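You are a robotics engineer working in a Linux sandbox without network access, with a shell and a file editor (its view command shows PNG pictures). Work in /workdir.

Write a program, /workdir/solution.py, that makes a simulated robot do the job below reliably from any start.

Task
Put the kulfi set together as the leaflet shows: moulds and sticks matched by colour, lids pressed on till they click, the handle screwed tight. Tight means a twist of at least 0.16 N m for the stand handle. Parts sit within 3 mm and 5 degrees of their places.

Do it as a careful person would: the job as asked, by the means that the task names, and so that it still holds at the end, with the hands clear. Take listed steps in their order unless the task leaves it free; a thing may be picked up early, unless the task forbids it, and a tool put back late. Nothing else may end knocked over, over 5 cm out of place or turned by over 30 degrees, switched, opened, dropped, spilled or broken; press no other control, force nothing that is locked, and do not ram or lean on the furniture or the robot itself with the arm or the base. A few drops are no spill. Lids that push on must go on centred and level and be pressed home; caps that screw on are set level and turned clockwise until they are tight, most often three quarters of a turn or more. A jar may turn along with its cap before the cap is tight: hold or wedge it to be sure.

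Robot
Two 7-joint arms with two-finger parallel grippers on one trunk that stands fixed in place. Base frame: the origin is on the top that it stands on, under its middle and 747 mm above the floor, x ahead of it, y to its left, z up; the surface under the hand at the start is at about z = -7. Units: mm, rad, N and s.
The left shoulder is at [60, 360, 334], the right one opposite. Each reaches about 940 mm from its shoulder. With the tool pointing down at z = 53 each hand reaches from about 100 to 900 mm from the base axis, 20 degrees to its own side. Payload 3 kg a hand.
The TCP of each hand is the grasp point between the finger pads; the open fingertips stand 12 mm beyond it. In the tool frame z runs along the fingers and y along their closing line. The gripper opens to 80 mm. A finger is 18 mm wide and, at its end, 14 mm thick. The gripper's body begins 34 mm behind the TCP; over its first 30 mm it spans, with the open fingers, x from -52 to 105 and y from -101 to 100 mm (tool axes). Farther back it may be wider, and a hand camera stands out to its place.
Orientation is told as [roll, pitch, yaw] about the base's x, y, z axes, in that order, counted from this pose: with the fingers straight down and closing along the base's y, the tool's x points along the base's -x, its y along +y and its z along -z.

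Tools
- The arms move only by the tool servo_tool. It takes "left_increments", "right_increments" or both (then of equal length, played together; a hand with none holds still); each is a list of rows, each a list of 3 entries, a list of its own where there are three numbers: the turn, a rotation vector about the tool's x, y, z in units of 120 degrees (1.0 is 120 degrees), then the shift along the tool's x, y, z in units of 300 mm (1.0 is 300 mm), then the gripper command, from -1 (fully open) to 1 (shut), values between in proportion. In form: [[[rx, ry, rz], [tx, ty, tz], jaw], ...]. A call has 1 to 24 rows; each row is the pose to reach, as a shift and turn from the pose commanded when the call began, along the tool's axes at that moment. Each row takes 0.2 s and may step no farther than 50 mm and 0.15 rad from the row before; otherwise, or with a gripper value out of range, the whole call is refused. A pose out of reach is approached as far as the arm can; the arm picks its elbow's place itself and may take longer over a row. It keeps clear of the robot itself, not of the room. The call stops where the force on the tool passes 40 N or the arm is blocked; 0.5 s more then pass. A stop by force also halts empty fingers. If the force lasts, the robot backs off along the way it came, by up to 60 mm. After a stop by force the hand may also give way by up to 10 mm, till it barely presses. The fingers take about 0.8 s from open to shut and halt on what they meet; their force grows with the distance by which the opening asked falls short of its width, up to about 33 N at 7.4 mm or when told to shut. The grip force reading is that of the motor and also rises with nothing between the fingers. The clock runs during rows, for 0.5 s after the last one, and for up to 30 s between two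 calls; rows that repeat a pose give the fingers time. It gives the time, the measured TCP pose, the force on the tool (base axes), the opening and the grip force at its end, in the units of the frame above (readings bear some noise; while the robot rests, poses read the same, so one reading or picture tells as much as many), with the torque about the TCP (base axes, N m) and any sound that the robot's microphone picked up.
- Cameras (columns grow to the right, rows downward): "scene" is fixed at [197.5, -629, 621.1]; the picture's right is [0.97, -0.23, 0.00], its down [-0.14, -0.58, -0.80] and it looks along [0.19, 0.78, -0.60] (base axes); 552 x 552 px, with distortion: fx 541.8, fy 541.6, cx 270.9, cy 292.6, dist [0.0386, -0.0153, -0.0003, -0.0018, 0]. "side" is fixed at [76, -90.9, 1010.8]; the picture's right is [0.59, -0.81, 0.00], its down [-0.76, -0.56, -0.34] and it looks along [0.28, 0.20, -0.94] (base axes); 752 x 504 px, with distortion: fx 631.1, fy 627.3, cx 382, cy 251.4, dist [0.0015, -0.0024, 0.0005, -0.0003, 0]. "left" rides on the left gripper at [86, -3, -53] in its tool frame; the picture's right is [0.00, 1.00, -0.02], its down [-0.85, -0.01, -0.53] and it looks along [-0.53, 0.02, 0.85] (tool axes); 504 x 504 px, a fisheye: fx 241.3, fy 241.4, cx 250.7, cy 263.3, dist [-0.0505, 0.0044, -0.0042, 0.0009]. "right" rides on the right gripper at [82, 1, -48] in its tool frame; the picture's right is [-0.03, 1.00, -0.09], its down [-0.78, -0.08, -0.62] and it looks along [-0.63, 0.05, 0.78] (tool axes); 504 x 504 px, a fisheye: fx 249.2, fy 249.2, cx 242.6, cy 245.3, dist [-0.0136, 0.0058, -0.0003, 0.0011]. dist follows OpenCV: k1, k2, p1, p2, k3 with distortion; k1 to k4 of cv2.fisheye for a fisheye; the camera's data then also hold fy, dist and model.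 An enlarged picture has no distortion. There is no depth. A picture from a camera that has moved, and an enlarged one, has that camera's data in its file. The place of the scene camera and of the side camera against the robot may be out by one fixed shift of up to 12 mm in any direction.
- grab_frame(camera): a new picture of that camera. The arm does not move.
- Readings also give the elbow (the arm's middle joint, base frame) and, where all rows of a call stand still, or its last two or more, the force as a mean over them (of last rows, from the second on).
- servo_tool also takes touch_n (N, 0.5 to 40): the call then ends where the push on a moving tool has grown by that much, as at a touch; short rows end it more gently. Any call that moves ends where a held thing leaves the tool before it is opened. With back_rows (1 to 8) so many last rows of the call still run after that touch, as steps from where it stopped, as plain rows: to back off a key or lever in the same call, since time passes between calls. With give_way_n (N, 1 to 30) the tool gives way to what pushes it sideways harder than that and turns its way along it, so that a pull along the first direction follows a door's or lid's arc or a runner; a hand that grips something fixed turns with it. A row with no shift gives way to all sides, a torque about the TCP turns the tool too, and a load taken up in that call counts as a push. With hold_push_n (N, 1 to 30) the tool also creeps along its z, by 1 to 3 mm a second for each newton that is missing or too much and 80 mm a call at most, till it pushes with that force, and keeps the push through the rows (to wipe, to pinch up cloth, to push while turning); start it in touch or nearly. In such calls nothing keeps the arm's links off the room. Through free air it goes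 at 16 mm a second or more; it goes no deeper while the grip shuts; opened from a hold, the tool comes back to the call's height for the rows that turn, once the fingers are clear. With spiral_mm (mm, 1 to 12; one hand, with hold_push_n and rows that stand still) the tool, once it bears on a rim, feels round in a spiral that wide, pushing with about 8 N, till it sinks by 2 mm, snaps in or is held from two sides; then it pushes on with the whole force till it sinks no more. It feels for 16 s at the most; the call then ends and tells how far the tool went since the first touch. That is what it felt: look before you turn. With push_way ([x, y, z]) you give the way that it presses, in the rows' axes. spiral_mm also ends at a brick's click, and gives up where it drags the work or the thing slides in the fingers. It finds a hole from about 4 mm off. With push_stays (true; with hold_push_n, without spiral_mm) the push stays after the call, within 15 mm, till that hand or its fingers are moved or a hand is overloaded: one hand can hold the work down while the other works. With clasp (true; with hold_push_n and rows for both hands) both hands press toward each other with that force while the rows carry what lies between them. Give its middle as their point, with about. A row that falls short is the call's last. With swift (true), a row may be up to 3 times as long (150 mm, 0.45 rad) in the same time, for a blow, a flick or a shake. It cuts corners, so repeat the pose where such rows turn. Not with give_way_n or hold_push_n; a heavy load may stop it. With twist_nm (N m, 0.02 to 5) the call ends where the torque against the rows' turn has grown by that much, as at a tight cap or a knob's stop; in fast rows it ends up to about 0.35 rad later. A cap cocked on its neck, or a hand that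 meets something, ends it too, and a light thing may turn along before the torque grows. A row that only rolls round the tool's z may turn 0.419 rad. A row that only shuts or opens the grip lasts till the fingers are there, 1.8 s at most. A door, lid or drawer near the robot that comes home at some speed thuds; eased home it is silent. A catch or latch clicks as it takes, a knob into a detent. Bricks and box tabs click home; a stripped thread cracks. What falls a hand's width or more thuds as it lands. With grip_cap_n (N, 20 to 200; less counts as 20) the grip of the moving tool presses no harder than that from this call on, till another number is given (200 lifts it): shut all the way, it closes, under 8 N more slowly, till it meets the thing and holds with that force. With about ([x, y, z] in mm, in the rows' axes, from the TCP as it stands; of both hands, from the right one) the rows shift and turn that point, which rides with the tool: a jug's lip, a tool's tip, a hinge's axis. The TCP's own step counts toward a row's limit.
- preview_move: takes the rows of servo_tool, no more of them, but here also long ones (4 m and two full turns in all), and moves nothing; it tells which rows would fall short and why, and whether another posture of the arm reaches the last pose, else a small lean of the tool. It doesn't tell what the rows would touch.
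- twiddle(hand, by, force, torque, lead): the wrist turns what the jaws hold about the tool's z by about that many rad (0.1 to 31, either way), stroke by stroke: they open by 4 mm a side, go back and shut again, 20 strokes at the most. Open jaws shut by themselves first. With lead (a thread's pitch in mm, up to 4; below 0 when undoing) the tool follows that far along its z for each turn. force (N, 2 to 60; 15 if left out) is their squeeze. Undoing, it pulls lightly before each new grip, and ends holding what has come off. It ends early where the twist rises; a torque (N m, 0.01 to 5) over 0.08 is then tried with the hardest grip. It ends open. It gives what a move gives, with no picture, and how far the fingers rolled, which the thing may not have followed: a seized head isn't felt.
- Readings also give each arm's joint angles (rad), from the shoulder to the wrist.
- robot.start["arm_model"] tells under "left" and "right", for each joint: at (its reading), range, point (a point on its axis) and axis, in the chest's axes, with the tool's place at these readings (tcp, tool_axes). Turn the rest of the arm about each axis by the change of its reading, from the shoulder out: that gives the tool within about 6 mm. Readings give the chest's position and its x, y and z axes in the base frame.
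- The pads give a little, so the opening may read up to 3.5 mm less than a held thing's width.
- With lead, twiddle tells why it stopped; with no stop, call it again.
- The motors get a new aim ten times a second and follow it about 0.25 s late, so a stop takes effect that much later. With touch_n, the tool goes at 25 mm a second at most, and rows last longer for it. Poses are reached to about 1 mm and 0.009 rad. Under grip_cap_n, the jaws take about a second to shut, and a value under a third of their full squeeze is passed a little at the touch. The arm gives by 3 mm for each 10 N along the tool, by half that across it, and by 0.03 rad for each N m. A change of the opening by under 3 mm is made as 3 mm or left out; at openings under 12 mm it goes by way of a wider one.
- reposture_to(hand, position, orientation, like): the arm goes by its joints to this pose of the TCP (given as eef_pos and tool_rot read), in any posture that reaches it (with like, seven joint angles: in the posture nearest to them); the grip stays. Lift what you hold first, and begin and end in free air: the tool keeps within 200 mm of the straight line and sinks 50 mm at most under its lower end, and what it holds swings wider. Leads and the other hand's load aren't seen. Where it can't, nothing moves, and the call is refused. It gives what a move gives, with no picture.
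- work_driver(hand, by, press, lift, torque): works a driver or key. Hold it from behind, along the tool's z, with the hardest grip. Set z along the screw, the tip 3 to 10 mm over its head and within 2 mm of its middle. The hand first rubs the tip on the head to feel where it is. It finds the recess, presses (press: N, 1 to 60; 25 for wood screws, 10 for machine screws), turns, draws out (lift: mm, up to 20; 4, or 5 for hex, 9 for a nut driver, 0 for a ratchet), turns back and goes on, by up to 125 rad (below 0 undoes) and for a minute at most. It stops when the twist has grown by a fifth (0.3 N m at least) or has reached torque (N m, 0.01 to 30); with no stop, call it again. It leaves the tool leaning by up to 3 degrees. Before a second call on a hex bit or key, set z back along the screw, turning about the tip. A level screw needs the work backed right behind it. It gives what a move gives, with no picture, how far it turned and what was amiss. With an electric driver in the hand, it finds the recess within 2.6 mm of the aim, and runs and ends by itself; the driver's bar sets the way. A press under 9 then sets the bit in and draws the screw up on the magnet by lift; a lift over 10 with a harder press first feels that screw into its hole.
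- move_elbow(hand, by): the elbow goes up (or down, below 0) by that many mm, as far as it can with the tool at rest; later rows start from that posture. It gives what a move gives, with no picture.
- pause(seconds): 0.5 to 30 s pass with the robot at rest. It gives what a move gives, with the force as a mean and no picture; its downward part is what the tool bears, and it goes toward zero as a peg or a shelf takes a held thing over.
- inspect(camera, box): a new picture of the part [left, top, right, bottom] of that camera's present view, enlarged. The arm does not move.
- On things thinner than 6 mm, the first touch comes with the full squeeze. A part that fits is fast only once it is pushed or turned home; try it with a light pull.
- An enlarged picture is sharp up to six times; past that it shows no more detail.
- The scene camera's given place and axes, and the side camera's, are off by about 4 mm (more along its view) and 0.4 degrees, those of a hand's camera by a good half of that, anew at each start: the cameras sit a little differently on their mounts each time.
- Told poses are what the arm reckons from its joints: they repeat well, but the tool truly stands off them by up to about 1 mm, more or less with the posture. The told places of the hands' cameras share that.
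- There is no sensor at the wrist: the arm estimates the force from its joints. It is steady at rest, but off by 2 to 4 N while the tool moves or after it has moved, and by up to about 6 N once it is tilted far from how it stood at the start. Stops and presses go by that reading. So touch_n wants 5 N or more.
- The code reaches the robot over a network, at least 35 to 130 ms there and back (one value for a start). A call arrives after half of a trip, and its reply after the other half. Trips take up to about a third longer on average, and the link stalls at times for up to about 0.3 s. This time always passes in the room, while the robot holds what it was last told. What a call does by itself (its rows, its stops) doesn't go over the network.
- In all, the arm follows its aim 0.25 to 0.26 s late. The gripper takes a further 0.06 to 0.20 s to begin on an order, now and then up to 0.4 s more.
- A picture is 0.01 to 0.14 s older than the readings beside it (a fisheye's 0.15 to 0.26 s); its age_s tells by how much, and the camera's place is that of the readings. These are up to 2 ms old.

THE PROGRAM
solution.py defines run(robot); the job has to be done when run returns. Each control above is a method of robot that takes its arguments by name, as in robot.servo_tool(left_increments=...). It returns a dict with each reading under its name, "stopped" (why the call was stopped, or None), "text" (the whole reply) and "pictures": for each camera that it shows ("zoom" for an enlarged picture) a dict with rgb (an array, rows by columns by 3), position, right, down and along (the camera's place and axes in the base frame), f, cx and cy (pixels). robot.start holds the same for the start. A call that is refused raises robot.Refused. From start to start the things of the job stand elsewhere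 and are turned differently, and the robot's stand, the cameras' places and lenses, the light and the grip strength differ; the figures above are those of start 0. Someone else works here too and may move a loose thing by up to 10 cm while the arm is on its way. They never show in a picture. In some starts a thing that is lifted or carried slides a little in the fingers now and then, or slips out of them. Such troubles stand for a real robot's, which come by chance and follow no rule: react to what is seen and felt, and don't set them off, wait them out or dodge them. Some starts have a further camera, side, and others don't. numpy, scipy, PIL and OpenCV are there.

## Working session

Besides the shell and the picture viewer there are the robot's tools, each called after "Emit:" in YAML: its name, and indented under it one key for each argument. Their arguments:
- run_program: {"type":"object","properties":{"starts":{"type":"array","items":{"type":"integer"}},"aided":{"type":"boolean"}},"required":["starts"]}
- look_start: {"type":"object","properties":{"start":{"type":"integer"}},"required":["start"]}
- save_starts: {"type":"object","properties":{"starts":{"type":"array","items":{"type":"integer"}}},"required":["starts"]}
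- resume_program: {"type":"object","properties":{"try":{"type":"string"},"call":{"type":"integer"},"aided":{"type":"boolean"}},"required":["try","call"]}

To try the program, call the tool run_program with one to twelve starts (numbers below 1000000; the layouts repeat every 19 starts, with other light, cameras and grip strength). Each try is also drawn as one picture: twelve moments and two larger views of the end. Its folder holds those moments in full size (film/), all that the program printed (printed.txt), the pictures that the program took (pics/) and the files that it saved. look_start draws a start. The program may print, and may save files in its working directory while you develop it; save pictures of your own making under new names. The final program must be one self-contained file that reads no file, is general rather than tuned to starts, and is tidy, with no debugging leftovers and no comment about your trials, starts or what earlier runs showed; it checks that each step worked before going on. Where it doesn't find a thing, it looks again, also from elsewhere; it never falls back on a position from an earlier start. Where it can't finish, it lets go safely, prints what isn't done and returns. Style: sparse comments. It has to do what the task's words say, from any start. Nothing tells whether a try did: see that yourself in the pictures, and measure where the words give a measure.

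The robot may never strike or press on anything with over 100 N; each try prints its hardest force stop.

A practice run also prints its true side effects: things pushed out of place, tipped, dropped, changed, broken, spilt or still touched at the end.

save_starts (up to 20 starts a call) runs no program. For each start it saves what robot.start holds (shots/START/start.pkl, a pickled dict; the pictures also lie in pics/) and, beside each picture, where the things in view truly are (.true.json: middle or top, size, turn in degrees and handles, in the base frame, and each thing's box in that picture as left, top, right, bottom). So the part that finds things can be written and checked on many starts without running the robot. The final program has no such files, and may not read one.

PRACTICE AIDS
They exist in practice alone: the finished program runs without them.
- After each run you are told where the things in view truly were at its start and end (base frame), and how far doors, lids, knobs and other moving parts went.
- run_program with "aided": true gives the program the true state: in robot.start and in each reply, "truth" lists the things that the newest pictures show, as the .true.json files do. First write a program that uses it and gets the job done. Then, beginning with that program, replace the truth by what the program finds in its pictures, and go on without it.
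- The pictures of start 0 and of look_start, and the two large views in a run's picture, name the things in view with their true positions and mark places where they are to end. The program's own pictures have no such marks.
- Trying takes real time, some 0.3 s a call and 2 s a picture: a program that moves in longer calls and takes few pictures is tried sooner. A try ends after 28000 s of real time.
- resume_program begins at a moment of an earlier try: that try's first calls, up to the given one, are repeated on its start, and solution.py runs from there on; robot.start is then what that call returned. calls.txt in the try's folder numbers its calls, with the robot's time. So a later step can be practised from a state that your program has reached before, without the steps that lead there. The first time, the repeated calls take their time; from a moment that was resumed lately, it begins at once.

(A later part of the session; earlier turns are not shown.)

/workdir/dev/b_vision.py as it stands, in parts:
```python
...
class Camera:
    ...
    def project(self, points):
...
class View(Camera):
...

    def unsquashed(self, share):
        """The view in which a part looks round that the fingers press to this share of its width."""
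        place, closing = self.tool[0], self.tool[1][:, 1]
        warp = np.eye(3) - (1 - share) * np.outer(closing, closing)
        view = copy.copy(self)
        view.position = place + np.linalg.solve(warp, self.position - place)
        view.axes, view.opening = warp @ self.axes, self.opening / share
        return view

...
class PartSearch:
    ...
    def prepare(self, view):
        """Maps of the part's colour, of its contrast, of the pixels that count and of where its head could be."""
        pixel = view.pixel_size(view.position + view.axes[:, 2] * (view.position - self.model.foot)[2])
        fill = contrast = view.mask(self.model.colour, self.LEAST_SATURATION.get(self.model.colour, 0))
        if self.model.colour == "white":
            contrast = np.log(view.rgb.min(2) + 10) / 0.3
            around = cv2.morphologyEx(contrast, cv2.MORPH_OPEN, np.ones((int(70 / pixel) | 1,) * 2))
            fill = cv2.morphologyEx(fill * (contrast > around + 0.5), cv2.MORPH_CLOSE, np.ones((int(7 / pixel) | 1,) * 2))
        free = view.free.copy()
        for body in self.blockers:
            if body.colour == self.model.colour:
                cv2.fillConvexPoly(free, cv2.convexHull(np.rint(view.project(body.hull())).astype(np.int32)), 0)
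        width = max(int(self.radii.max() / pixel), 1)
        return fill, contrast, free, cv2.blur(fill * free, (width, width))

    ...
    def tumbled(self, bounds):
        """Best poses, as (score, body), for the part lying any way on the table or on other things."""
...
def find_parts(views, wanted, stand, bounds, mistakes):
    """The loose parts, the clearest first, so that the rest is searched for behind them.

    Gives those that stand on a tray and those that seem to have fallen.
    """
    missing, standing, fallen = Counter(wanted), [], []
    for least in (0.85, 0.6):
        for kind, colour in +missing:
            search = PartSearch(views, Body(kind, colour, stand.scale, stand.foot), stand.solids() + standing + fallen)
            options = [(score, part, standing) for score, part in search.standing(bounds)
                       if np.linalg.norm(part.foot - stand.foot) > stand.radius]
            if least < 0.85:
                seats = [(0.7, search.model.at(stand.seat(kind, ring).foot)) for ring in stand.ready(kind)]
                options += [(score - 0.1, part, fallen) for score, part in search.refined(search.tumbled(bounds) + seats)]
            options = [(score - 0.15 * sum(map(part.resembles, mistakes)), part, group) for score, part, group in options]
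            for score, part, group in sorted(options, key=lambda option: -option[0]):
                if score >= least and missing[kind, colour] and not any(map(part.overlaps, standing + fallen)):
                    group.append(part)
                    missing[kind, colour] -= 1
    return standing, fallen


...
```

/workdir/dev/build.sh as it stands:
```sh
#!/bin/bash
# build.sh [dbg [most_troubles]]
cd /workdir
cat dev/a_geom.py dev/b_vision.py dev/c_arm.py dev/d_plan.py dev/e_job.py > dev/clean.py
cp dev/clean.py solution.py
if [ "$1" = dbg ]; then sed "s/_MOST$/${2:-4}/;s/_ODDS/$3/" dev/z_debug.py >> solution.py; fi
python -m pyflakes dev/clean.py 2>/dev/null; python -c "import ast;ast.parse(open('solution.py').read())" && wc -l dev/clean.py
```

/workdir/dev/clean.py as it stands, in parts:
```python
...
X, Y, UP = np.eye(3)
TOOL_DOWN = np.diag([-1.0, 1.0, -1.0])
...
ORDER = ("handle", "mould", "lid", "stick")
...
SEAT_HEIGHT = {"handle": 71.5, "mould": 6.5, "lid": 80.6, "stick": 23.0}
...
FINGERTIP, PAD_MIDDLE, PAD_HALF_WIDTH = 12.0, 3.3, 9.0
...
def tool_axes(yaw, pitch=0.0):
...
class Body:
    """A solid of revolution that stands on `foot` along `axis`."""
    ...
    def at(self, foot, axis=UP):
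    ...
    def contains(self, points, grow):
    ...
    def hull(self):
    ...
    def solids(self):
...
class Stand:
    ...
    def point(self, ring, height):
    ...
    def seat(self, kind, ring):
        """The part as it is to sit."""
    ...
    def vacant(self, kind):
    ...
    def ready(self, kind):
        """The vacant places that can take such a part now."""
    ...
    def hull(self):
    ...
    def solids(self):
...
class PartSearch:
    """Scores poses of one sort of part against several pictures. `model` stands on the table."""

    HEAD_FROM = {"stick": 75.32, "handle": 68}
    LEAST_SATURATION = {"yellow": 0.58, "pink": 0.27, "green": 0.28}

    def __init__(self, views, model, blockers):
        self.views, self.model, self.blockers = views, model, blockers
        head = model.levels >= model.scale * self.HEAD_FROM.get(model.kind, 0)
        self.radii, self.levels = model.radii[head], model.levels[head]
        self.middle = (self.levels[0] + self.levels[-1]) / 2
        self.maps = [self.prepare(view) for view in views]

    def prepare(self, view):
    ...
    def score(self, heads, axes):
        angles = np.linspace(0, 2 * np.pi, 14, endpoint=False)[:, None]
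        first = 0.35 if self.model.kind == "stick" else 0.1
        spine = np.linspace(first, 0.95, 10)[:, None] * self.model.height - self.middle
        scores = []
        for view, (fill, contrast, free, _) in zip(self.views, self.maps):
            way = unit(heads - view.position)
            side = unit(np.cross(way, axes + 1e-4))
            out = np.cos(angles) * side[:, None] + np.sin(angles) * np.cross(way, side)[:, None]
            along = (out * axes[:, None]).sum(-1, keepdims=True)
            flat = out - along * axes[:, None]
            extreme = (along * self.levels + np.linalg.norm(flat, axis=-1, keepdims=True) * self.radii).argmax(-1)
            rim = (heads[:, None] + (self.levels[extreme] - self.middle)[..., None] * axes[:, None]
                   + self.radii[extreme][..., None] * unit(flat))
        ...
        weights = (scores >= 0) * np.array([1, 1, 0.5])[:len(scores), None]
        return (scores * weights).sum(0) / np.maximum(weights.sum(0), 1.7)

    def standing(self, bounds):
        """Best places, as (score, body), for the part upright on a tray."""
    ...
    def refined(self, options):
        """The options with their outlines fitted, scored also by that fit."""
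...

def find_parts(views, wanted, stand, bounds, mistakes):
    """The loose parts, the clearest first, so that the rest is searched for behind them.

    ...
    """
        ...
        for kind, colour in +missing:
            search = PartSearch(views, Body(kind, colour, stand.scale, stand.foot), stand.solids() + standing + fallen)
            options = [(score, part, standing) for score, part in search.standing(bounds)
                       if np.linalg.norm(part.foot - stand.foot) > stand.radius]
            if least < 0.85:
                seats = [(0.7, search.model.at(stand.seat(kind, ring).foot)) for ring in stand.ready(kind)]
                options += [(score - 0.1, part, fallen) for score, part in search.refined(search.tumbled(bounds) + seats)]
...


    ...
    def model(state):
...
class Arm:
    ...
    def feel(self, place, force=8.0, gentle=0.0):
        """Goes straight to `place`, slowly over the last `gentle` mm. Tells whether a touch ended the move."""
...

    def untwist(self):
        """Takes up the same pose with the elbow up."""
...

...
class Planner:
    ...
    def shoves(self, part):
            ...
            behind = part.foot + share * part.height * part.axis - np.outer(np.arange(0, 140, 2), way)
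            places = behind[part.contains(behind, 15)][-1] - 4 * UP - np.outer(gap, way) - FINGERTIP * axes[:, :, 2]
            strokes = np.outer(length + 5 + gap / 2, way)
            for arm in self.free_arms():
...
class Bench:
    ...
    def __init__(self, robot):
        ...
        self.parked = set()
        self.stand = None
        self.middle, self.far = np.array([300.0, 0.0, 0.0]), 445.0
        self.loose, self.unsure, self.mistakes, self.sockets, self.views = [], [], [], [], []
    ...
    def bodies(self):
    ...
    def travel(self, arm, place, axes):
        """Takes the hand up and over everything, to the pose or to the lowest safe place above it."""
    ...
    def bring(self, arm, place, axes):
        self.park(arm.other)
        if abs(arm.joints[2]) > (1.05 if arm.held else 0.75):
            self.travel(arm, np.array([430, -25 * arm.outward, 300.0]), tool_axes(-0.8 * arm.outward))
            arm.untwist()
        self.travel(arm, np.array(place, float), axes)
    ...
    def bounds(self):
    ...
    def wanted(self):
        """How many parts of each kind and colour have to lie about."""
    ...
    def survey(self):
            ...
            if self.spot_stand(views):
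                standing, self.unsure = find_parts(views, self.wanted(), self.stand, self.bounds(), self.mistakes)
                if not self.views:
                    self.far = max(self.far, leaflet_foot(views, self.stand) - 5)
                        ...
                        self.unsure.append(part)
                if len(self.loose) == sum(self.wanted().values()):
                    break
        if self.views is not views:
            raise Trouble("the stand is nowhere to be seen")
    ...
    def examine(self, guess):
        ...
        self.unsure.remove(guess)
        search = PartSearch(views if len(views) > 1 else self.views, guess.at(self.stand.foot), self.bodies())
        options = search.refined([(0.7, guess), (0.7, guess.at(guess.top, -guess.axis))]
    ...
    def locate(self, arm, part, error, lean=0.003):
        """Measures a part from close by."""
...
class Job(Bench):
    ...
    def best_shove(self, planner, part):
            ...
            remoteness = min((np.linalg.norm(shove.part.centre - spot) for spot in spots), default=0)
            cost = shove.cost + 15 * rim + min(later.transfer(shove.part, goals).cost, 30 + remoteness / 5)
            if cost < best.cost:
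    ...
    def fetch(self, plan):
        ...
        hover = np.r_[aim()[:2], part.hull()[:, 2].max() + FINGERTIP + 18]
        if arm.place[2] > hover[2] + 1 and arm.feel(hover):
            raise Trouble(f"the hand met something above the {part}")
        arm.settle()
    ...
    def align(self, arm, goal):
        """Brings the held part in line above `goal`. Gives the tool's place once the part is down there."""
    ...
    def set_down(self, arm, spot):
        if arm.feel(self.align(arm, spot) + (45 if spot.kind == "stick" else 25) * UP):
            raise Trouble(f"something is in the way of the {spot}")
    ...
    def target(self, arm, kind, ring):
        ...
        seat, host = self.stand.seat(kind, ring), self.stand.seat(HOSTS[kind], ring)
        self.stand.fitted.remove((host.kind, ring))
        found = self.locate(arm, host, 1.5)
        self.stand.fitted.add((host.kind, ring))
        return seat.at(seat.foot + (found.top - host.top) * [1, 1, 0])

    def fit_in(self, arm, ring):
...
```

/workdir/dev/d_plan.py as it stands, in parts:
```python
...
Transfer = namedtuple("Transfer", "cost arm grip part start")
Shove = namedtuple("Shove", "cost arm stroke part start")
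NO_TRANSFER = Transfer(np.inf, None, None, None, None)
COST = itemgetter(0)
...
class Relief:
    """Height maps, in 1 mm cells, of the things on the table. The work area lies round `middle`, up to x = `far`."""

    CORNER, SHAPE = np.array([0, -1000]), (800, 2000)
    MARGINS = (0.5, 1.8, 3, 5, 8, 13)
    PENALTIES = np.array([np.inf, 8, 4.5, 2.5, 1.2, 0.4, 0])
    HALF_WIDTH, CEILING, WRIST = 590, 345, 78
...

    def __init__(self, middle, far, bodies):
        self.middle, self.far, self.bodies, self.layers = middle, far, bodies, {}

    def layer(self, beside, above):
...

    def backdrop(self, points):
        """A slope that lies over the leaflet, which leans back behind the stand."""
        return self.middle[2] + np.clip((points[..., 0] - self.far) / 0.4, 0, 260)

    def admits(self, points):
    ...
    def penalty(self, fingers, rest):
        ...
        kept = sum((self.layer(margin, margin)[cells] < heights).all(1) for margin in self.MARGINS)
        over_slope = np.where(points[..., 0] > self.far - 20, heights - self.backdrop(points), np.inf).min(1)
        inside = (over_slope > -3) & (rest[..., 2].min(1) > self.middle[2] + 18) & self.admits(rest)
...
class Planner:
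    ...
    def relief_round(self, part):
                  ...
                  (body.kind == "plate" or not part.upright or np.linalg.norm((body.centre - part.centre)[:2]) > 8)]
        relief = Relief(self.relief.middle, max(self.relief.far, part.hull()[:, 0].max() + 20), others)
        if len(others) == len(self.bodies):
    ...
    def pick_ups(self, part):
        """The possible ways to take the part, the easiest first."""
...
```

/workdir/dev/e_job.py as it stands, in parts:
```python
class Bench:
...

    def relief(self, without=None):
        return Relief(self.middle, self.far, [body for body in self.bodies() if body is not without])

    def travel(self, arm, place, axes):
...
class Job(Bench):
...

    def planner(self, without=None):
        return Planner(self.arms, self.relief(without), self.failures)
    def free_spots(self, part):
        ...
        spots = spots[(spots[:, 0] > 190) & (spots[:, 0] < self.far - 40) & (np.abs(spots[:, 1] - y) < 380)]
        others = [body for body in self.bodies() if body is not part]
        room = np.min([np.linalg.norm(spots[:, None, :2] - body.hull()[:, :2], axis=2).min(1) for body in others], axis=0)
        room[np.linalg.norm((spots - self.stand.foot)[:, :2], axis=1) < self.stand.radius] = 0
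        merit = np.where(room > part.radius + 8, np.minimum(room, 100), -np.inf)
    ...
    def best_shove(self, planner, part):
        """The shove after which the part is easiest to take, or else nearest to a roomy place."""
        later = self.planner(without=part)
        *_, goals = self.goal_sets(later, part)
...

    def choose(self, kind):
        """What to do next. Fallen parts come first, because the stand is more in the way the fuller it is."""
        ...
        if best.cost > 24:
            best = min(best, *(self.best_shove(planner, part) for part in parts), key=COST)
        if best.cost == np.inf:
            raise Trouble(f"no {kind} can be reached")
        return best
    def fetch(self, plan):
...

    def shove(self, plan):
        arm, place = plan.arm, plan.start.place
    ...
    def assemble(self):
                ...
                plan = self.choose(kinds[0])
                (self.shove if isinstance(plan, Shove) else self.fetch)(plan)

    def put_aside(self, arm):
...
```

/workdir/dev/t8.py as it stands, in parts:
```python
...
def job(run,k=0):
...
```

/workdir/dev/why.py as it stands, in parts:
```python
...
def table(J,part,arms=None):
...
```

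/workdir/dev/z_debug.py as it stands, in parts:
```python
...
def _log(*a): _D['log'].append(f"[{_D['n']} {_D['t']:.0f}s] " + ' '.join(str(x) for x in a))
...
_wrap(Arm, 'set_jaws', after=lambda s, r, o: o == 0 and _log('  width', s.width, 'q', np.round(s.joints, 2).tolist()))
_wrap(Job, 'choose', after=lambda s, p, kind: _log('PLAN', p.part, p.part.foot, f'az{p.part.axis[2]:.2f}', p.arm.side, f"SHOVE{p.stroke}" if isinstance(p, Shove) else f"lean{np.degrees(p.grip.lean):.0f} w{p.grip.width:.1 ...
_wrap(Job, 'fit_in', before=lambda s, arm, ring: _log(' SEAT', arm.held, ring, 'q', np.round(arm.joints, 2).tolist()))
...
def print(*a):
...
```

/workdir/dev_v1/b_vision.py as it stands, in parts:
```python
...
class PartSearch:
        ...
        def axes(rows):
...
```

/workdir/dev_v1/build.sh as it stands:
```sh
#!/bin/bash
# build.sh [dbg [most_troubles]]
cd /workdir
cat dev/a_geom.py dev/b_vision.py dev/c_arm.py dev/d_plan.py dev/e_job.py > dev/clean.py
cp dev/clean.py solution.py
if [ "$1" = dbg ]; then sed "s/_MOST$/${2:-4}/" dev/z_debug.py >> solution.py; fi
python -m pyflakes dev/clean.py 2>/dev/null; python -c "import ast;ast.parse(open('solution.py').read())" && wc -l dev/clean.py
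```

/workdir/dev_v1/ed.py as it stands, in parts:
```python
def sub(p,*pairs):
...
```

```bash
cd /workdir && cat > /tmp/e1.py <<'EOF'
import sys; sys.path.insert(0,'dev')
from ed import *
sub('d_plan.py',
 ("""            places = behind[part.contains(behind, 15)][-1] - 4 * UP - np.outer(gap, way) - FINGERTIP * axes[:, :, 2]
""","""            back = behind[np.flatnonzero(part.contains(behind, 15)).max(initial=10)]
            places = back - 4 * UP - np.outer(gap, way) - FINGERTIP * axes[:, :, 2]
"""))
sub('b_vision.py',
 ('''    """Scores poses of one sort of part against several pictures. `model` stands on the table."""
''','''    """Scores poses of one sort of part against several pictures. `model` stands on the table.

    `background` holds earlier pictures and the things in them; whatever else they show is no part.
    """
'''),
 ("def __init__(self, views, model, blockers):\n        self.views, self.model, self.blockers = views, model, blockers\n",
  "def __init__(self, model, views, blockers, background=None):\n        self.model, self.views, self.blockers = model, views, blockers\n        self.earlier = background and PartSearch(model, *background)\n"),
 ("""        return (scores * weights).sum(0) / np.maximum(weights.sum(0), 1.7)
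""","""        score = (scores * weights).sum(0) / np.maximum(weights.sum(0), 1.7)
        return score - np.maximum(self.earlier.score(heads, axes) - 0.3, 0) if self.earlier else score
"""),
 ("def find_parts(views, wanted, stand, bounds, mistakes):","def find_parts(views, wanted, stand, bounds, mistakes, background):"),
 ("""            search = PartSearch(views, Body(kind, colour, stand.scale, stand.foot), stand.solids() + standing + fallen)
""","""            model = Body(kind, colour, stand.scale, stand.foot)
            search = PartSearch(model, views, stand.solids() + standing + fallen, background)
"""),
 ("search.model.at(stand.seat","model.at(stand.seat"))
sub('e_job.py',
 ("PartSearch(views if len(views) > 1 else self.views, guess.at(self.stand.foot), self.bodies())","PartSearch(guess.at(self.stand.foot), views if len(views) > 1 else self.views, self.bodies())"),
 ("        self.stand = None\n        self.middle,","        self.stand = self.background = None\n        self.middle,"),
 ("""                standing, self.unsure = find_parts(views, self.wanted(), self.stand, self.bounds(), self.mistakes)
""","""                standing, self.unsure = find_parts(views, self.wanted(), self.stand, self.bounds(), self.mistakes,
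                                                   self.background)
"""),
 ("""                if len(self.loose) == sum(self.wanted().values()):
                    break
""","""                if not self.background and len(standing) == sum(self.wanted().values()):
                    self.background = views, self.bodies()
                if len(self.loose) == sum(self.wanted().values()):
                    break
"""),
 ("""        if abs(arm.joints[2]) > (1.05 if arm.held else 0.75):
            self.travel(arm, np.array([430, -25 * arm.outward, 300.0]), tool_axes(-0.8 * arm.outward))
""","""        if abs(arm.joints[2] - arm.joints[0]) > (1.7 if arm.held else 1.1):
            self.travel(arm, np.array([460, 250 * arm.outward, 320.0]), TOOL_DOWN)
"""),
 ("15 * rim","40 * rim"),
 ("""        if arm.place[2] > hover[2] + 1 and arm.feel(hover):
""","""        if not arm.sink(hover):
"""),
 ("if arm.feel(self.align(arm, spot) + (45","if not arm.sink(self.align(arm, spot) + (45"),
 ("""        self.stand.fitted.remove((host.kind, ring))
        found = self.locate(arm, host, 1.5)
        self.stand.fitted.add((host.kind, ring))
        return seat.at(seat.foot + (found.top - host.top) * [1, 1, 0])
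""","""        return seat.at(seat.foot + (self.locate(arm, host, 1.5).top - host.top) * [1, 1, 0])
"""))
sub('c_arm.py',
 ('''    def untwist(self):''','''    def sink(self, place):
        """Goes down to a place in free air, if it is above it. Tells whether the way was clear."""
        if self.place[2] > place[2] + 1:
            self.feel(place)
        return self.place[2] < place[2] + 9

    def untwist(self):'''))
EOF
python /tmp/e1.py && dev/build.sh dbg 12 && grep -n "find_parts\|PartSearch(" dev/*.py | grep -v "clean.py\|b_vision\|e_job"; grep -h reposture runs/01[578]*/log.txt | cut -c1-200 | head -30; grep -n SURVEY runs/018_start101/log.txt | cut -c1-260 | head -8
```

```text
1766 dev/clean.py
dev/t11.py:13:        st,fa=find_parts(V,J.want,J.stand,J.bounds(),[])
dev/t4.py:20:            F=PartSearch(V,Body(kind,c,k,[0,0,0]),bl).candidates(B,z,np.pi/2); F.sort(key=lambda f:-f[0])
dev/t8.py:35:    st,fa=find_parts(J.views,J.want,J.stand,J.bounds(),[]); print(run,J.middle,len(st),len(fa),'%.1fs'%(time.time()-t0)); J.loose=st+fa
[618 1051s]   !! reposture_to None [[0.257, -0.367, 0.007, 2.463, -0.002, 1.049, 0.262], [-0.223, -0.162, -0.009, 2.344, 0.002, 0.962, -0.23], [470.1, 249.6, 330.0], [527.5, -469.8, 299.4]]
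[307 591s]   !! reposture_to None [[0.253, -0.372, 0.009, 2.47, 0.002, 1.038, 0.262], [-0.141, -0.164, -0.087, 2.346, -0.023, 0.958, -0.213], [469.8, 250.2, 330.0], [527.5, -470.2, 300.0]]
[1513 2577s]   !! reposture_to  [[0.29, -0.454, -0.007, 2.567, -0.005, 1.028, 0.284], [-0.12, -0.347, -0.143, 2.527, -0.052, 0.96, -0.223], [439.6, 249.8, 319.5], [466.1, -470.0, 299.2]]
[1258 2112s]   !! reposture_to  [[0.08, -0.351, -0.054, 2.531, -0.03, 0.958, 0.051], [0.284, -0.452, -0.003, 2.566, 0.003, 1.028, 0.279], [479.3, 350.3, 300.1], [439.9, -249.8, 319.6]]
[693 1203s]   !! reposture_to  [[-0.014, -0.461, -0.73, 2.512, -0.36, 1.016, -0.496], [0.278, -0.454, 0.003, 2.566, 0.002, 1.028, 0.286], [359.5, 655.5, 300.0], [440.2, -250.2, 319.9]]
[854 1488s]   !! reposture_to stopped (right hand): the arm was blocked [[-0.026, -0.457, -0.723, 2.515, -0.351, 1.009, -0.51], [1.14, -0.836, -0.721, 2.522, -0.578, 1.288, 0.757], [359.0, 655.8, 299.
[902 1569s]   !! reposture_to stopped (right hand): the arm was blocked [[-0.033, -0.461, -0.716, 2.515, -0.349, 1.016, -0.504], [1.157, -0.848, -0.731, 2.52, -0.597, 1.3, 0.77], [357.8, 655.2, 300.3]
[950 1650s]   !! reposture_to stopped (right hand): the arm was blocked [[-0.038, -0.459, -0.714, 2.519, -0.346, 1.011, -0.51], [1.264, -0.916, -0.81, 2.506, -0.67, 1.349, 0.834], [357.6, 655.2, 299.1
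[998 1731s]   !! reposture_to stopped (right hand): the arm was blocked (hand on something outside) [[-0.058, -0.452, -0.693, 2.515, -0.335, 1.007, -0.518], [1.326, -0.979, -0.846, 2.501, -0.717, 1.4,
[1007 1752s]   !! reposture_to stopped (right hand): the arm was blocked [[-0.058, -0.45, -0.693, 2.515, -0.335, 1.009, -0.52], [1.461, -1.147, -0.904, 2.487, -0.845, 1.538, 0.974], [358.9, 655.3, 300
[1016 1774s]   !! reposture_to stopped (right hand): the arm was blocked (hand on something outside) [[-0.058, -0.45, -0.691, 2.515, -0.333, 1.009, -0.52], [1.405, -1.077, -0.881, 2.498, -0.799, 1.477
[1025 1795s]   !! reposture_to stopped (right hand): the arm was blocked (hand on something outside) [[-0.059, -0.45, -0.691, 2.515, -0.333, 1.009, -0.52], [1.454, -1.127, -0.902, 2.487, -0.836, 1.52,
[1034 1816s]   !! reposture_to stopped (right hand): the force on the tool passed its limit at 40 N (the readings are from after the stop) [[-0.059, -0.449, -0.691, 2.515, -0.333, 1.007, -0.522], [1.4
[1043 1837s]   !! reposture_to stopped (right hand): the arm was blocked (hand on something outside) [[-0.059, -0.449, -0.691, 2.515, -0.332, 1.007, -0.522], [1.407, -1.08, -0.881, 2.496, -0.796, 1.48
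[1052 1858s]   !! reposture_to stopped (right hand): the arm was blocked (hand on something outside) [[-0.061, -0.449, -0.689, 2.515, -0.332, 1.007, -0.522], [1.426, -1.096, -0.892, 2.491, -0.806, 1.5
[1061 1880s]   !! reposture_to stopped (right hand): the arm was blocked (hand on something outside) [[-0.061, -0.449, -0.689, 2.515, -0.332, 1.007, -0.524], [1.412, -1.089, -0.906, 2.519, -0.822, 1.4
[1070 1901s]   !! reposture_to stopped (right hand): the force on the tool passed its limit at 40 N (the readings are from after the stop) [[-0.063, -0.447, -0.689, 2.515, -0.33, 1.007, -0.524], [1.45
[1079 1922s]   !! reposture_to stopped (right hand): the arm was blocked (hand on something outside) [[-0.063, -0.447, -0.688, 2.515, -0.33, 1.007, -0.524], [1.391, -1.058, -0.874, 2.498, -0.782, 1.46
[598 961s]   !! reposture_to  [[0.267, -0.452, 0.014, 2.566, 0.007, 1.028, 0.278], [-0.003, -0.356, -0.253, 2.527, -0.11, 0.963, -0.18], [440.1, 250.0, 319.7], [466.0, -470.0, 299.6]]
[1343 2235s]   !! reposture_to  [[0.269, -0.456, 0.012, 2.569, 0.003, 1.025, 0.278], [-0.178, -0.349, -0.084, 2.529, -0.037, 0.962, -0.237], [440.0, 250.0, 319.9], [465.0, -469.6, 299.9]]
[25 40s]   !! reposture_to  [[1.417, -0.01, -0.607, 2.166, -0.014, 0.983, 0.016], [-0.14, -0.349, -0.122, 2.525, -0.045, 0.962, -0.232], [429.0, -25.3, 300.2], [466.3, -469.6, 300.5]]
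[42 65s]   !! reposture_to  [[1.299, -0.007, -0.492, 2.161, -0.005, 0.99, 0.007], [-0.141, -0.349, -0.117, 2.527, -0.054, 0.96, -0.223], [429.8, -25.0, 300.2], [466.2, -469.6, 300.0]]
[125 179s]   !! reposture_to  [[0.993, -0.005, -0.188, 2.162, 0.002, 0.984, 0.003], [0.262, -0.398, -0.504, 2.524, -0.232, 0.981, -0.08], [430.5, -24.9, 299.6], [465.8, -469.4, 300.4]]
[214 395s]   !! reposture_to  [[0.925, -0.005, -0.122, 2.162, 0.005, 0.984, 0.002], [0.164, -0.377, -0.414, 2.524, -0.183, 0.974, -0.124], [431.1, -24.7, 299.4], [466.2, -470.3, 299.7]]
[443 747s]   !! reposture_to  [[1.058, -0.002, -0.253, 2.159, 0.0, 0.99, 0.007], [0.398, -0.426, -0.637, 2.515, -0.295, 0.998, -0.031], [430.4, -25.3, 299.7], [466.2, -469.5, 299.5]]
[455 769s]   !! reposture_to  [[0.833, -0.007, -0.028, 2.162, -0.002, 0.984, 0.007], [0.398, -0.426, -0.635, 2.515, -0.293, 0.998, -0.031], [430.7, -24.6, 299.8], [466.2, -469.5, 299.5]]
[726 1252s]   !! reposture_to  [[1.079, -0.01, -0.272, 2.169, -0.002, 0.977, 0.003], [0.562, -0.496, -0.789, 2.513, -0.41, 1.028, 0.056], [429.7, -25.0, 300.4], [465.4, -470.6, 300.5]]
[841 1422s]   !! reposture_to  [[0.154, -0.461, -0.723, 2.515, -0.349, 1.012, -0.325], [1.096, -0.009, -0.29, 2.166, -0.007, 0.984, 0.01], [407.1, 596.9, 299.7], [429.8, 24.7, 299.7]]
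[943 1578s]   !! reposture_to  [[0.878, -0.005, -0.073, 2.161, -0.002, 0.99, 0.005], [0.375, -0.428, -0.618, 2.524, -0.288, 0.991, -0.037], [430.1, -24.9, 299.9], [465.0, -470.3, 299.4]]
[1144 1888s]   !! reposture_to  [[0.916, -0.01, -0.112, 2.166, 0.0, 0.981, 0.009], [0.141, -0.375, -0.394, 2.527, -0.171, 0.97, -0.129], [430.0, -24.8, 300.7], [465.0, -469.9, 299.4]]
2:[127 170s] SURVEY 6 views 19 of 19 cpu4 stand [358.4 -22.4  -9.2] | bh454,-342 pm331,-277 pm297,-218 ym362,-194 ym274,-390 gm258,-326 gm342,-409 wl246,178 wl247,350 wl250,258 wl326,371 wl375,274 wl365,192 ps459,399 ps465,305 ys472,213 ys462,352 gs475,166 gs4
115:[439 789s] SURVEY 6 views 12 of 12 cpu3 stand [358.4 -21.8  -9.2] | wl247,350 wl250,258 wl278,154 wl326,371 wl375,274 wl365,191 ps459,399 ps465,305 ys472,213 ys462,352 gs475,166 gs469,260
162:[584 1015s] SURVEY 6 views 10 of 10 cpu12 stand [358.1 -25.6  -9.2] | wl247,350 wl250,258 wl326,371 ps459,399 ps465,305 ys462,352 ys472,214 gs469,260 gs476,166 wl266,-531
183:[679 1174s] SURVEY 6 views 10 of 10 cpu13 stand [358.3 -23.3  -9.2] | wl246,350 wl250,258 wl346,170 ps458,400 ps464,306 ys460,352 ys470,214 gs474,167 gs468,260 wl267,-530
204:[761 1314s] SURVEY 6 views 9 of 9 cpu13 stand [358.2 -25.1  -9.2] | wl247,350 wl250,258 ps458,400 ps462,306 ys470,214 ys460,353 gs474,166 gs467,260 wl230,-616
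265:[962 1639s] SURVEY 6 views 7 of 7 cpu13 stand [358.4 -25.5  -9.2] | ps458,400 ps463,306 ys470,214 ys460,353 gs474,167 gs468,260 wl230,-616
268:[995 1694s] SURVEY 6 views 7 of 7 cpu14 stand [358.3 -26.   -9.2] | ps458,400 ps463,307 ys460,353 ys470,214 gs474,167 gs468,260 wl231,-615
271:[1028 1749s] SURVEY 6 views 7 of 7 cpu13 stand [358.5 -23.8  -9.2] | ps458,400 ps463,306 ys470,214 ys460,353 gs468,260 gs474,167 wl230,-616
```

```bash
cd /workdir && cat > /tmp/e1.py <<'EOF'
import sys; sys.path.insert(0,'dev')
from ed import *
sub('e_job.py',
 ("""        if abs(arm.joints[2] - arm.joints[0]) > (1.7 if arm.held else 1.1):
""","""        if arm.twist() > (0.9 if arm.held else 0.6):
"""))
sub('c_arm.py',
 ('''    def untwist(self):''','''    def twist(self):
        """How far the first and third joints have crept round against each other."""
        return min(abs(self.joints[2]), abs(self.joints[2] - self.joints[0]) / 2)

    def untwist(self):'''))
sub('t8.py',("J.bounds(),[])","J.bounds(),[],None)"))
EOF
python /tmp/e1.py && dev/build.sh dbg 12 && cat > dev/t14.py <<'EOF'
# t14.py 018_101:k ... re-run find_parts on survey k with the first survey as background
from t8 import *
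for a in sys.argv[1:]:
    r,k=a.split(':'); run='runs/'+r.replace('_','_start'); J0=job(run,0); J=job(run,int(k)); t0=time.time()
    st,fa=find_parts(J.views,J.want,J.stand,J.bounds(),[],(J0.views,J0.bodies()))
    print(a,'want',sum(J.want.values()),'standing',len(st),[f'{p.colour[0]}{p.kind[0]}{p.foot}' for p in st if not any(map(p.resembles,J0.loose))],'fallen',[f'{p.colour[0]}{p.kind[0]}{p.centre}t{np.degrees(p.tilt):.0f}' for p in fa],'%.0fs'%(time.time()-t0))
EOF
export OMP_NUM_THREADS=1; (python dev/t14.py 018_101:2 018_101:4 018_101:5 018_102:3 018_102:-1 & python dev/t14.py 018_109:3 018_109:-1 018_110:3 018_110:-1 018_100:-1; wait)
```

```text
1770 dev/clean.py
018_101:2 want 10 standing 10 ['wl[ 250. -457.   -5.]'] fallen [] 15s
018_101:4 want 9 standing 9 ['wl[ 247. -457.   -5.]'] fallen [] 14s
018_101:5 want 7 standing 6 [] fallen ['wl[412. -64.  90.]t1'] 14s
018_102:3 want 9 standing 7 [] fallen ['wl[370. 117. 109.]t0'] 12s
018_102:-1 want 8 standing 7 ['wl[ 368. -274.    2.]'] fallen ['wl[370. 117. 109.]t1'] 12s
018_109:3 want 12 standing 11 ['wl[ 276. -138.    2.]', 'wl[267. 302.   2.]'] fallen [] 31s
018_109:-1 want 13 standing 11 ['wl[ 361. -222.    2.]', 'wl[ 276. -138.    2.]'] fallen ['wl[302. 224.  85.]t3'] 31s
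018_110:3 want 9 standing 7 ['wl[443. 101.   4.]'] fallen ['wl[385. 130.  95.]t1'] 24s
018_110:-1 want 8 standing 7 ['wl[443. 101.   4.]'] fallen [] 25s
018_100:-1 want 1 standing 0 [] fallen ['ys[446. 136.   8.]t92'] 5s
```

```bash
cd /workdir && export OMP_NUM_THREADS=1 && cat dev/sv.py && python dev/sv.py 018_101:2:250,-457 018_101:0:250,-457 018_101:2:412,-64 018_109:3:302,224
```

```text
# sv.py run:k:x,y ... crops of survey views around a point, with found parts
from t8 import *
ims=[]
for a in sys.argv[1:]:
    run,k,*xy=a.split(':'); run='runs/'+run.replace('_','_start')
    if k[0]=='n':
        for w,(v,thing,moves,bl,pivot,out,q),truth in list(records(run,'fit',n=[int(k[1:])]))[:1]: ims.append(overlay(v,[out],bl,f'{a[:6]} q{q:.2f}'))
        continue
    d=[r for r in pickle.load(open(f'{run}/rec.pkl','rb')) if r[0]=='survey'][int(k)]; V,stand,loose,_,mid=build(run,d[2]); p=np.r_[eval(xy[0]),30]
    v=max(V,key=lambda v:unit(v.position-p)[2]*sample(v.free,v.project(p[None]))[0]); u=(v.project(p)+.5)*3
    im=overlay(v,loose,k=3,cols=[(0,255,0)],r=0)[::-1,::-1].copy(); im=cv2.getRectSubPix(im,(520,520),tuple(u))[::-1,::-1].copy(); cv2.putText(im,a,(6,24),0,.8,(0,255,255),2); ims.append(im)
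cv2.imwrite('my/a.png',sheet(ims,min(4,len(ims)),390,390))
```

View /workdir/my/a.png

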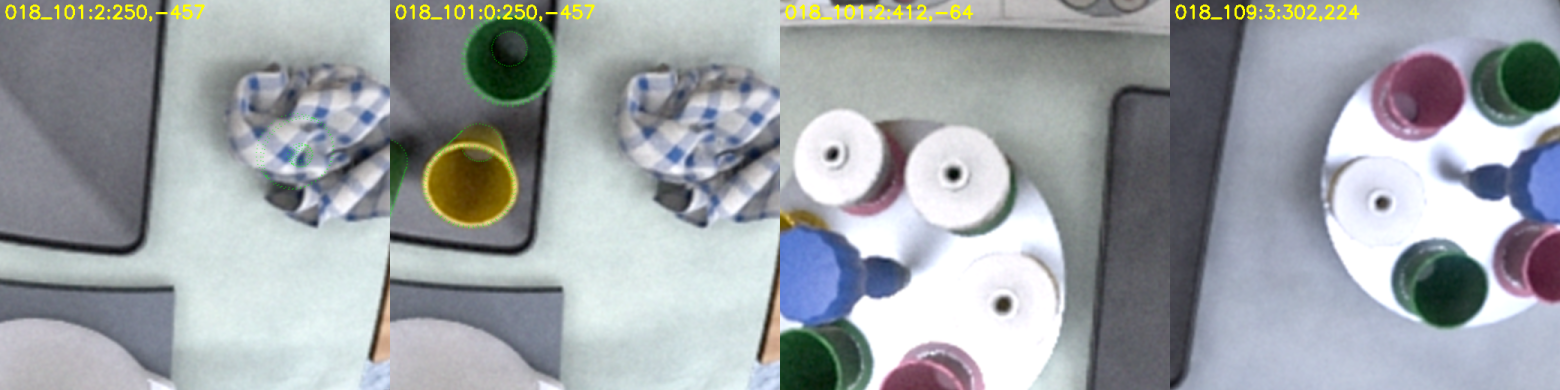

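```bash
cd /workdir && export OMP_NUM_THREADS=1 && cat > /tmp/q.py <<'EOF'
import sys; sys.path.insert(0,'dev')
from t8 import *
for a in sys.argv[1:]:
    r,k=a.split(':'); run='runs/'+r.replace('_','_start'); J0=job(run,0); J=job(run,int(k))
    m=Body('lid','white',J.stand.scale,J.stand.foot)
    S=PartSearch(m,J.views,J.stand.solids()+[p for p in J.loose if p.kind!='lid'],(J0.views,J0.bodies()) if k!='0' else None)
    o=S.standing(J.bounds()); o=[x for x in o if x[0]>.5]; f=S.refined(o)
    print(a,' '.join(f'{s:.2f}/{2*t-s:.2f}@{p.foot[0]:.0f},{p.foot[1]:.0f}' for (s,p),(t,_) in zip(o,f)))
    o=[(0.7,m.at(J.stand.seat('lid',ring).foot+dz*UP)) for ring in J.stand.ready('lid') for dz in (0,5)]; f=S.refined(o)
    print('    seats',' '.join(f'{2*t-s:.2f}({(q.foot-p.foot)[2]:.0f})' for (s,p),(t,q) in zip(o,f)))
EOF
(python /tmp/q.py 018_101:0 018_101:2 018_101:4 018_102:3 018_102:0 018_100:0 018_103:0 > /tmp/o1 & python /tmp/q.py 018_109:3 018_109:-1 018_110:3 018_110:0 018_104:0 018_105:0 018_109:0 >/tmp/o2; wait); cat /tmp/o1 /tmp/o2
```

```text
018_101:0 1.00/0.75@246,178 1.00/0.76@247,350 1.00/0.73@250,258 1.00/0.73@326,371 1.00/0.72@375,274 1.00/0.72@365,192 0.77/0.65@268,-538 0.72/0.61@294,-587 0.73/0.51@550,176 0.72/0.57@227,-605 0.68/0.45@569,-210 0.68/0.44@568,-59
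    seats 
018_101:2 0.95/0.74@250,355 0.91/0.72@323,376 0.81/0.75@246,263 0.65/0.40@250,-457 0.55/0.47@321,-462 0.51/0.38@223,-456
    seats 0.17(-2) 0.20(-1) 0.22(-4) 0.25(-3) 0.25(-5) 0.26(-7) 0.78(1) 0.77(-4)
018_101:4 0.93/0.74@250,356 0.80/0.76@246,263 0.66/0.41@247,-457 0.55/0.50@321,-462 0.51/0.28@390,-470 0.51/0.45@347,-456 0.50/0.27@221,-455
    seats 0.19(-5) 0.20(-2) 0.28(-2) 0.29(-5) 0.77(1) 0.76(-4)
018_102:3 0.94/0.71@393,-86 0.53/0.34@647,-389 0.53/0.42@338,293 0.51/0.21@147,-113 0.51/0.24@429,-300 0.51/0.26@361,-274
    seats 0.27(-1) 0.27(-5) 0.23(-6) 0.24(-6) 0.56(3) 0.83(9)
018_102:0 1.00/0.79@258,-213 1.00/0.74@331,-161 1.00/0.77@354,-20 1.00/0.75@387,-85 1.00/0.79@259,-72 1.00/0.80@249,1 0.79/0.57@195,-384 0.75/0.62@249,-345 0.75/0.36@191,-312 0.73/0.55@550,358 0.71/0.63@550,328 0.71/0.28@557,421
    seats 
018_100:0 1.00/0.78@242,-152 1.00/0.81@261,-44 1.00/0.77@323,-85 1.00/0.77@359,-165 1.00/0.81@245,-228 1.00/0.79@353,-232 0.80/0.64@317,-456 0.78/0.69@298,-428 0.73/0.40@545,83 0.76/0.42@556,-62 0.74/0.58@303,-389 0.74/0.50@537,202
    seats 
018_103:0 1.00/0.80@251,-104 1.00/0.78@249,-36 1.00/0.79@351,-1 1.00/0.75@359,-97 1.00/0.80@234,-184 1.00/0.79@338,-198 0.76/0.56@290,-381 0.76/0.62@273,-356 0.74/0.45@562,-17 0.73/0.51@234,-411 0.74/0.52@560,251 0.71/0.58@270,-329
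    seats 
018_109:3 0.91/0.78@278,-218 0.88/0.77@344,-164 0.86/0.73@369,-95 0.87/0.75@276,-138 0.70/0.35@267,302 0.66/0.41@503,-232 0.66/0.53@273,-239 0.63/0.37@222,207 0.62/0.34@171,-60 0.63/0.28@171,210 0.64/0.55@591,225 0.60/0.55@351,-332
    seats 0.23(-8) 0.27(-3) 0.25(-3) 0.29(-6) 0.21(-4) 0.21(-6) 0.20(1) 0.21(-1) 0.25(-6) 0.23(-7)
018_109:-1 1.00/0.75@361,-222 0.94/0.79@278,-218 0.94/0.77@344,-164 0.86/0.75@369,-95 0.88/0.75@276,-138 0.70/0.33@267,302 0.66/0.51@273,-239 0.62/0.38@220,207 0.64/0.55@591,225 0.62/0.27@172,207 0.60/0.32@510,-277 0.60/0.55@350,-331
    seats 0.24(-7) 0.27(-2) 0.26(-3) 0.26(-5) 0.21(-5) 0.17(-10) 0.19(0) 0.22(-0) 0.28(-7) 0.26(-6)
018_110:3 0.67/0.82@443,101 0.53/0.55@342,95 0.51/0.28@159,647
    seats 0.31(-2) 0.33(1) 0.29(2) 0.30(-1) 0.81(-0) 0.80(-5)
018_110:0 1.00/0.80@283,-29 1.00/0.77@294,-105 1.00/0.81@375,19 1.00/0.77@395,-101 1.00/0.78@403,-170 1.00/0.80@269,-214 0.75/0.40@131,471 0.75/0.62@506,382 0.74/0.69@310,-345 0.72/0.52@530,303 0.70/0.45@550,-17 0.70/0.62@314,-373
    seats 
018_104:0 1.00/0.76@347,-122 1.00/0.82@241,-5 1.00/0.79@346,-38 1.00/0.78@235,-189 1.00/0.82@257,-93 1.00/0.78@359,-191 0.79/0.60@254,-331 0.74/0.40@190,-327 0.74/0.61@253,-359 0.72/0.36@190,-289 0.71/0.68@271,-389 0.71/0.50@549,-25
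    seats 
018_105:0 1.00/0.78@238,-1 1.00/0.79@253,-174 1.00/0.77@254,-70 1.00/0.75@329,-63 1.00/0.78@362,49 1.00/0.76@366,-147 0.74/0.56@534,402 0.74/0.64@271,-318 0.71/0.61@246,-394 0.75/0.49@315,107 0.70/0.58@194,-365 0.71/0.61@545,58
    seats 
018_109:0 1.00/0.78@262,-40 1.00/0.74@275,-129 1.00/0.76@334,-29 1.00/0.76@346,-156 1.00/0.71@363,-89 1.00/0.77@273,-218 0.81/0.61@305,-354 0.78/0.64@324,-384 0.74/0.60@270,-382 0.73/0.54@274,-417 0.73/0.56@307,-316 0.71/0.38@169,459
    seats 
```

```bash
cd /workdir && export OMP_NUM_THREADS=1 && cat > /tmp/e1.py <<'EOF'
import sys; sys.path.insert(0,'dev')
from ed import *
sub('b_vision.py',
 ("    `background` holds earlier pictures and the things in them; whatever else they show is no part.\n",
  "    Whatever already shows in the `background` pictures is no part.\n"),
 ("self.earlier = background and PartSearch(model, *background)","self.earlier = background and PartSearch(model, background, [])"),
 ("""        free = view.free.copy()
        for body in self.blockers:
            if body.colour == self.model.colour:
                cv2.fillConvexPoly(free, cv2.convexHull(np.rint(view.project(body.hull())).astype(np.int32)), 0)
""","""        free = view.without(body for body in self.blockers if body.colour == self.model.colour).free
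"""),
 ('''    def unsquashed(self, share):''','''    def without(self, bodies):
        view = copy.copy(self)
        view.free = self.free.copy()
        for body in bodies:
            cv2.fillConvexPoly(view.free, cv2.convexHull(np.rint(self.project(body.hull())).astype(np.int32)), 0)
        return view

    def unsquashed(self, share):'''),
 ("""            options = [(score, part, standing) for score, part in search.standing(bounds)
                       if np.linalg.norm(part.foot - stand.foot) > stand.radius]
            if least < 0.85:
                seats = [(0.7, model.at(stand.seat(kind, ring).foot)) for ring in stand.ready(kind)]
                options += [(score - 0.1, part, fallen) for score, part in search.refined(search.tumbled(bounds) + seats)]
""","""            upright = [(score, part) for score, part in search.standing(bounds)
                       if np.linalg.norm(part.foot - stand.foot) > stand.radius]
            options = [(score, part, standing) for score, part in (upright if plain else search.refined(upright))]
            if not plain:
                seats = [(0.7, model.at(stand.point(ring, SEAT_HEIGHT[kind] + lift)))
                         for ring in stand.ready(kind) for lift in (0, 8)]
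                options += [(score - 0.1, part, fallen) for score, part in search.refined(search.tumbled(bounds) + seats)]
"""),
 ("    for least in (0.85, 0.6):","    for plain, least in ((True, 0.85), (False, 0.6)):"))
sub('e_job.py',("self.background = views, self.bodies()","self.background = [view.without(self.bodies()) for view in views]"))
sub('t14.py',("(J0.views,J0.bodies())","[v.without(J0.bodies()) for v in J0.views] if int(k) else None"))
EOF
python /tmp/e1.py && dev/build.sh dbg 12 && (python dev/t14.py 018_101:2 018_101:4 018_102:3 018_102:-1 018_10{0,1,2,3,4,5,9}:0 018_103:1 018_105:-1 > /tmp/o1 & python dev/t14.py 018_109:3  018_110:3 018_110:-1 018_100:-1 017_{4,7,8,9,12,17}:0 017_{4,7,8,9,12,17}:-1 >/tmp/o2; wait); cat /tmp/o1 /tmp/o2
```

```text
1776 dev/clean.py
018_101:2 want 10 standing 9 [] fallen ['wl[412. -67.  87.]t83'] 21s
018_101:4 want 9 standing 8 [] fallen ['wl[412. -63.  90.]t3'] 21s
018_102:3 want 9 standing 7 [] fallen ['wl[370. 117. 109.]t1'] 17s
018_102:-1 want 8 standing 6 [] fallen ['wl[370. 121. 109.]t18'] 16s
018_100:0 want 19 standing 19 [] fallen [] 2s
018_101:0 want 19 standing 19 [] fallen [] 2s
018_102:0 want 19 standing 19 [] fallen [] 2s
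018_103:0 want 19 standing 19 [] fallen [] 11s
018_104:0 want 19 standing 19 [] fallen [] 14s
018_105:0 want 19 standing 19 [] fallen [] 12s
018_109:0 want 19 standing 19 [] fallen [] 5s
018_103:1 want 19 standing 18 [] fallen ['bh[459. 431.  23.]t96'] 17s
018_105:-1 want 1 standing 0 [] fallen [] 11s
018_109:3 want 12 standing 10 [] fallen ['wl[301. 223.  85.]t1'] 50s
018_110:3 want 9 standing 7 ['wl[444. 100.  -2.]'] fallen ['wl[385. 130.  95.]t1', 'wl[348. 263.  71.]t90'] 29s
018_110:-1 want 8 standing 7 ['wl[444. 100.  -2.]'] fallen [] 29s
018_100:-1 want 1 standing 0 [] fallen ['ys[446. 136.   8.]t92'] 5s
017_4:0 want 19 standing 19 [] fallen [] 2s
017_7:0 want 19 standing 19 [] fallen [] 11s
017_8:0 want 19 standing 19 [] fallen [] 10s
017_9:0 want 19 standing 19 [] fallen [] 12s
017_12:0 want 19 standing 19 [] fallen [] 2s
017_17:0 want 19 standing 19 [] fallen [] 13s
017_4:-1 want 13 standing 12 [] fallen ['pm[ 84. 194.   8.]t85'] 13s
017_7:-1 want 13 standing 12 [] fallen ['ym[276. 222.  15.]t87'] 8s
017_8:-1 want 12 standing 12 [] fallen [] 2s
017_9:-1 want 19 standing 18 [] fallen ['bh[444. 300.  16.]t90'] 20s
017_12:-1 want 8 standing 8 ['wl[423. 290.  -2.]', 'wl[549. 169.   0.]'] fallen [] 14s
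017_17:-1 want 13 standing 12 [] fallen ['pm[ 283. -477.   13.]t86'] 9s
```

```bash
cd /workdir && export OMP_NUM_THREADS=1 && cat > /tmp/e1.py <<'EOF'
import sys; sys.path.insert(0,'dev')
from ed import *
sub('d_plan.py',
 ('''    """Height maps, in 1 mm cells, of the things on the table. The work area lies round `middle`, up to x = `far`."""
''','''    """Height maps, in 1 mm cells, of the things on the table.

    The work area lies round `middle`. The leaflet begins at x = `far`, or behind `free_to` if that is farther.
    """
'''),
 ("""    def __init__(self, middle, far, bodies):
        self.middle, self.far, self.bodies, self.layers = middle, far, bodies, {}
""","""    def __init__(self, middle, far, bodies, free_to=0.0):
        self.middle, self.far, self.bodies, self.free_to, self.layers = middle, far, bodies, free_to, {}
"""),
 ('''    def backdrop(self, points):
        """A slope that lies over the leaflet, which leans back behind the stand."""
        return self.middle[2] + np.clip((points[..., 0] - self.far) / 0.4, 0, 260)
''','''    def overreach(self, points):
        """How far the points lie beyond the work area, which is deeper on either side of the leaflet."""
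        deeper = np.interp(np.abs(points[..., 1] - self.middle[1]), [260, 310], [0, 100])
        return points[..., 0] - np.maximum(self.far + deeper, self.free_to)

    def backdrop(self, points):
        """A slope that lies over the leaflet, which leans back behind the stand."""
        return self.middle[2] + np.clip(self.overreach(points) / 0.4, 0, 260)
'''),
 ("np.where(points[..., 0] > self.far - 20, heights","np.where(self.overreach(points) > -20, heights"),
 ("Relief(self.relief.middle, max(self.relief.far, part.hull()[:, 0].max() + 20), others)","Relief(self.relief.middle, self.relief.far, others, part.hull()[:, 0].max() + 20)"),
 ('''Shove = namedtuple("Shove", "cost arm stroke part start")
''','''Removal = namedtuple("Removal", Transfer._fields)
Shove = namedtuple("Shove", "cost arm stroke part start")
'''))
sub('e_job.py',
 ("""    def relief(self, without=None):
        return Relief(self.middle, self.far, [body for body in self.bodies() if body is not without])
""","""    def relief(self, without=()):
        return Relief(self.middle, self.far, [body for body in self.bodies() if body not in without])
"""),
 ("def planner(self, without=None):","def planner(self, without=()):"),
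 ("self.planner(without=part)","self.planner(without=[part])"),
 ("""        others = [body for body in self.bodies() if body is not part]
        room = np.min([np.linalg.norm(spots[:, None, :2] - body.hull()[:, :2], axis=2).min(1) for body in others], axis=0)
""","""        room = np.min([np.linalg.norm(spots[:, None, :2] - body.hull()[:, :2], axis=2).min(1) - 50 * (not body.upright)
                       for body in self.bodies() if body is not part], axis=0)
"""),
 ('''    def choose(self, kind):''','''    def best_removal(self, planner, part):
        """The easiest pick-up among the fewest neighbours that have to go for the part to be taken."""
        near = sorted((other for other in self.loose if other is not part and other.kind != "stick"),
                      key=lambda other: np.linalg.norm(other.hull()[:, None] - part.hull(), axis=2).min())
        for count in range(1, 5):
            if any(plan.cost < 6 for plan in self.planner(without=near[:count]).pick_ups(part)):
                plan = min((plan for other in near[:count] for plan in planner.pick_ups(other)),
                           key=COST, default=NO_TRANSFER)
                return Removal(plan.cost + 22 + 3 * count, *plan[1:])
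        return NO_TRANSFER

    def choose(self, kind):'''),
 ("""            best = min(best, *(self.best_shove(planner, part) for part in parts), key=COST)
""","""            best = min(best, *(self.best_shove(planner, part) for part in parts),
                       *(self.best_removal(planner, part) for part in parts if part not in free), key=COST)
"""),
 ('''    def shove(self, plan):''','''    def remove(self, plan):
        self.fetch(plan)
        if plan.arm.held:
            self.put_aside(plan.arm)

    def shove(self, plan):'''),
 ("(self.shove if isinstance(plan, Shove) else self.fetch)(plan)","{Transfer: self.fetch, Removal: self.remove, Shove: self.shove}[type(plan)](plan)"))
sub('z_debug.py',("_log('PLAN', p.part,","_log('PLAN' + ' REMOVE' * isinstance(p, Removal), p.part,"))
EOF
python /tmp/e1.py && dev/build.sh dbg 12 && cat > dev/t15.py <<'EOF'
# t15.py 018_103:1 ... what choose() does at survey k
from t8 import *
for a in sys.argv[1:]:
    r,k=a.split(':'); run='runs/'+r.replace('_','_start'); J0=job(run,0); J=job(run,int(k)); J.far=J0.far; J.sockets=J0.sockets; t0=time.time()
    st,fa=find_parts(J.views,J.want,J.stand,J.bounds(),[],[v.without(J0.bodies()) for v in J0.views] if int(k) else None); J.loose=st+fa
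    kind=[k for k in ORDER if J.stand.vacant(k)][0]
    for i in range(4):
        try: p=J.choose(kind)
        except Trouble as e: print(a,e); break
        print(a,type(p).__name__,p.part,p.part.foot,p.arm.side,'%.1f/%.1f'%(p.cost,p.start.cost),getattr(p,'stroke',''),'%.0fs'%(time.time()-t0))
        if isinstance(p,Removal): J.loose.remove(p.part)
        else: break
EOF
(python dev/t15.py 018_103:1 017_9:-1 > /tmp/o1 & python dev/t15.py 018_110:-1 017_7:-1 017_17:-1 > /tmp/o2; wait); cat /tmp/o1 /tmp/o2
```

```text
1802 dev/clean.py
018_103:1 Shove blue handle [464. 472.  28.] left 20.3/1.9 [ 12. 104.   0.] 39s
017_9:-1 Transfer blue handle [430. 347.  16.] left 14.9/2.2  35s
018_110:-1 no lid can be reached
017_7:-1 Shove yellow mould [326. 277.  12.] right 69.2/1.5 [30. 33.  0.] 33s
017_17:-1 Transfer pink mould [ 320. -493.   10.] right 12.3/0.7  36s
```

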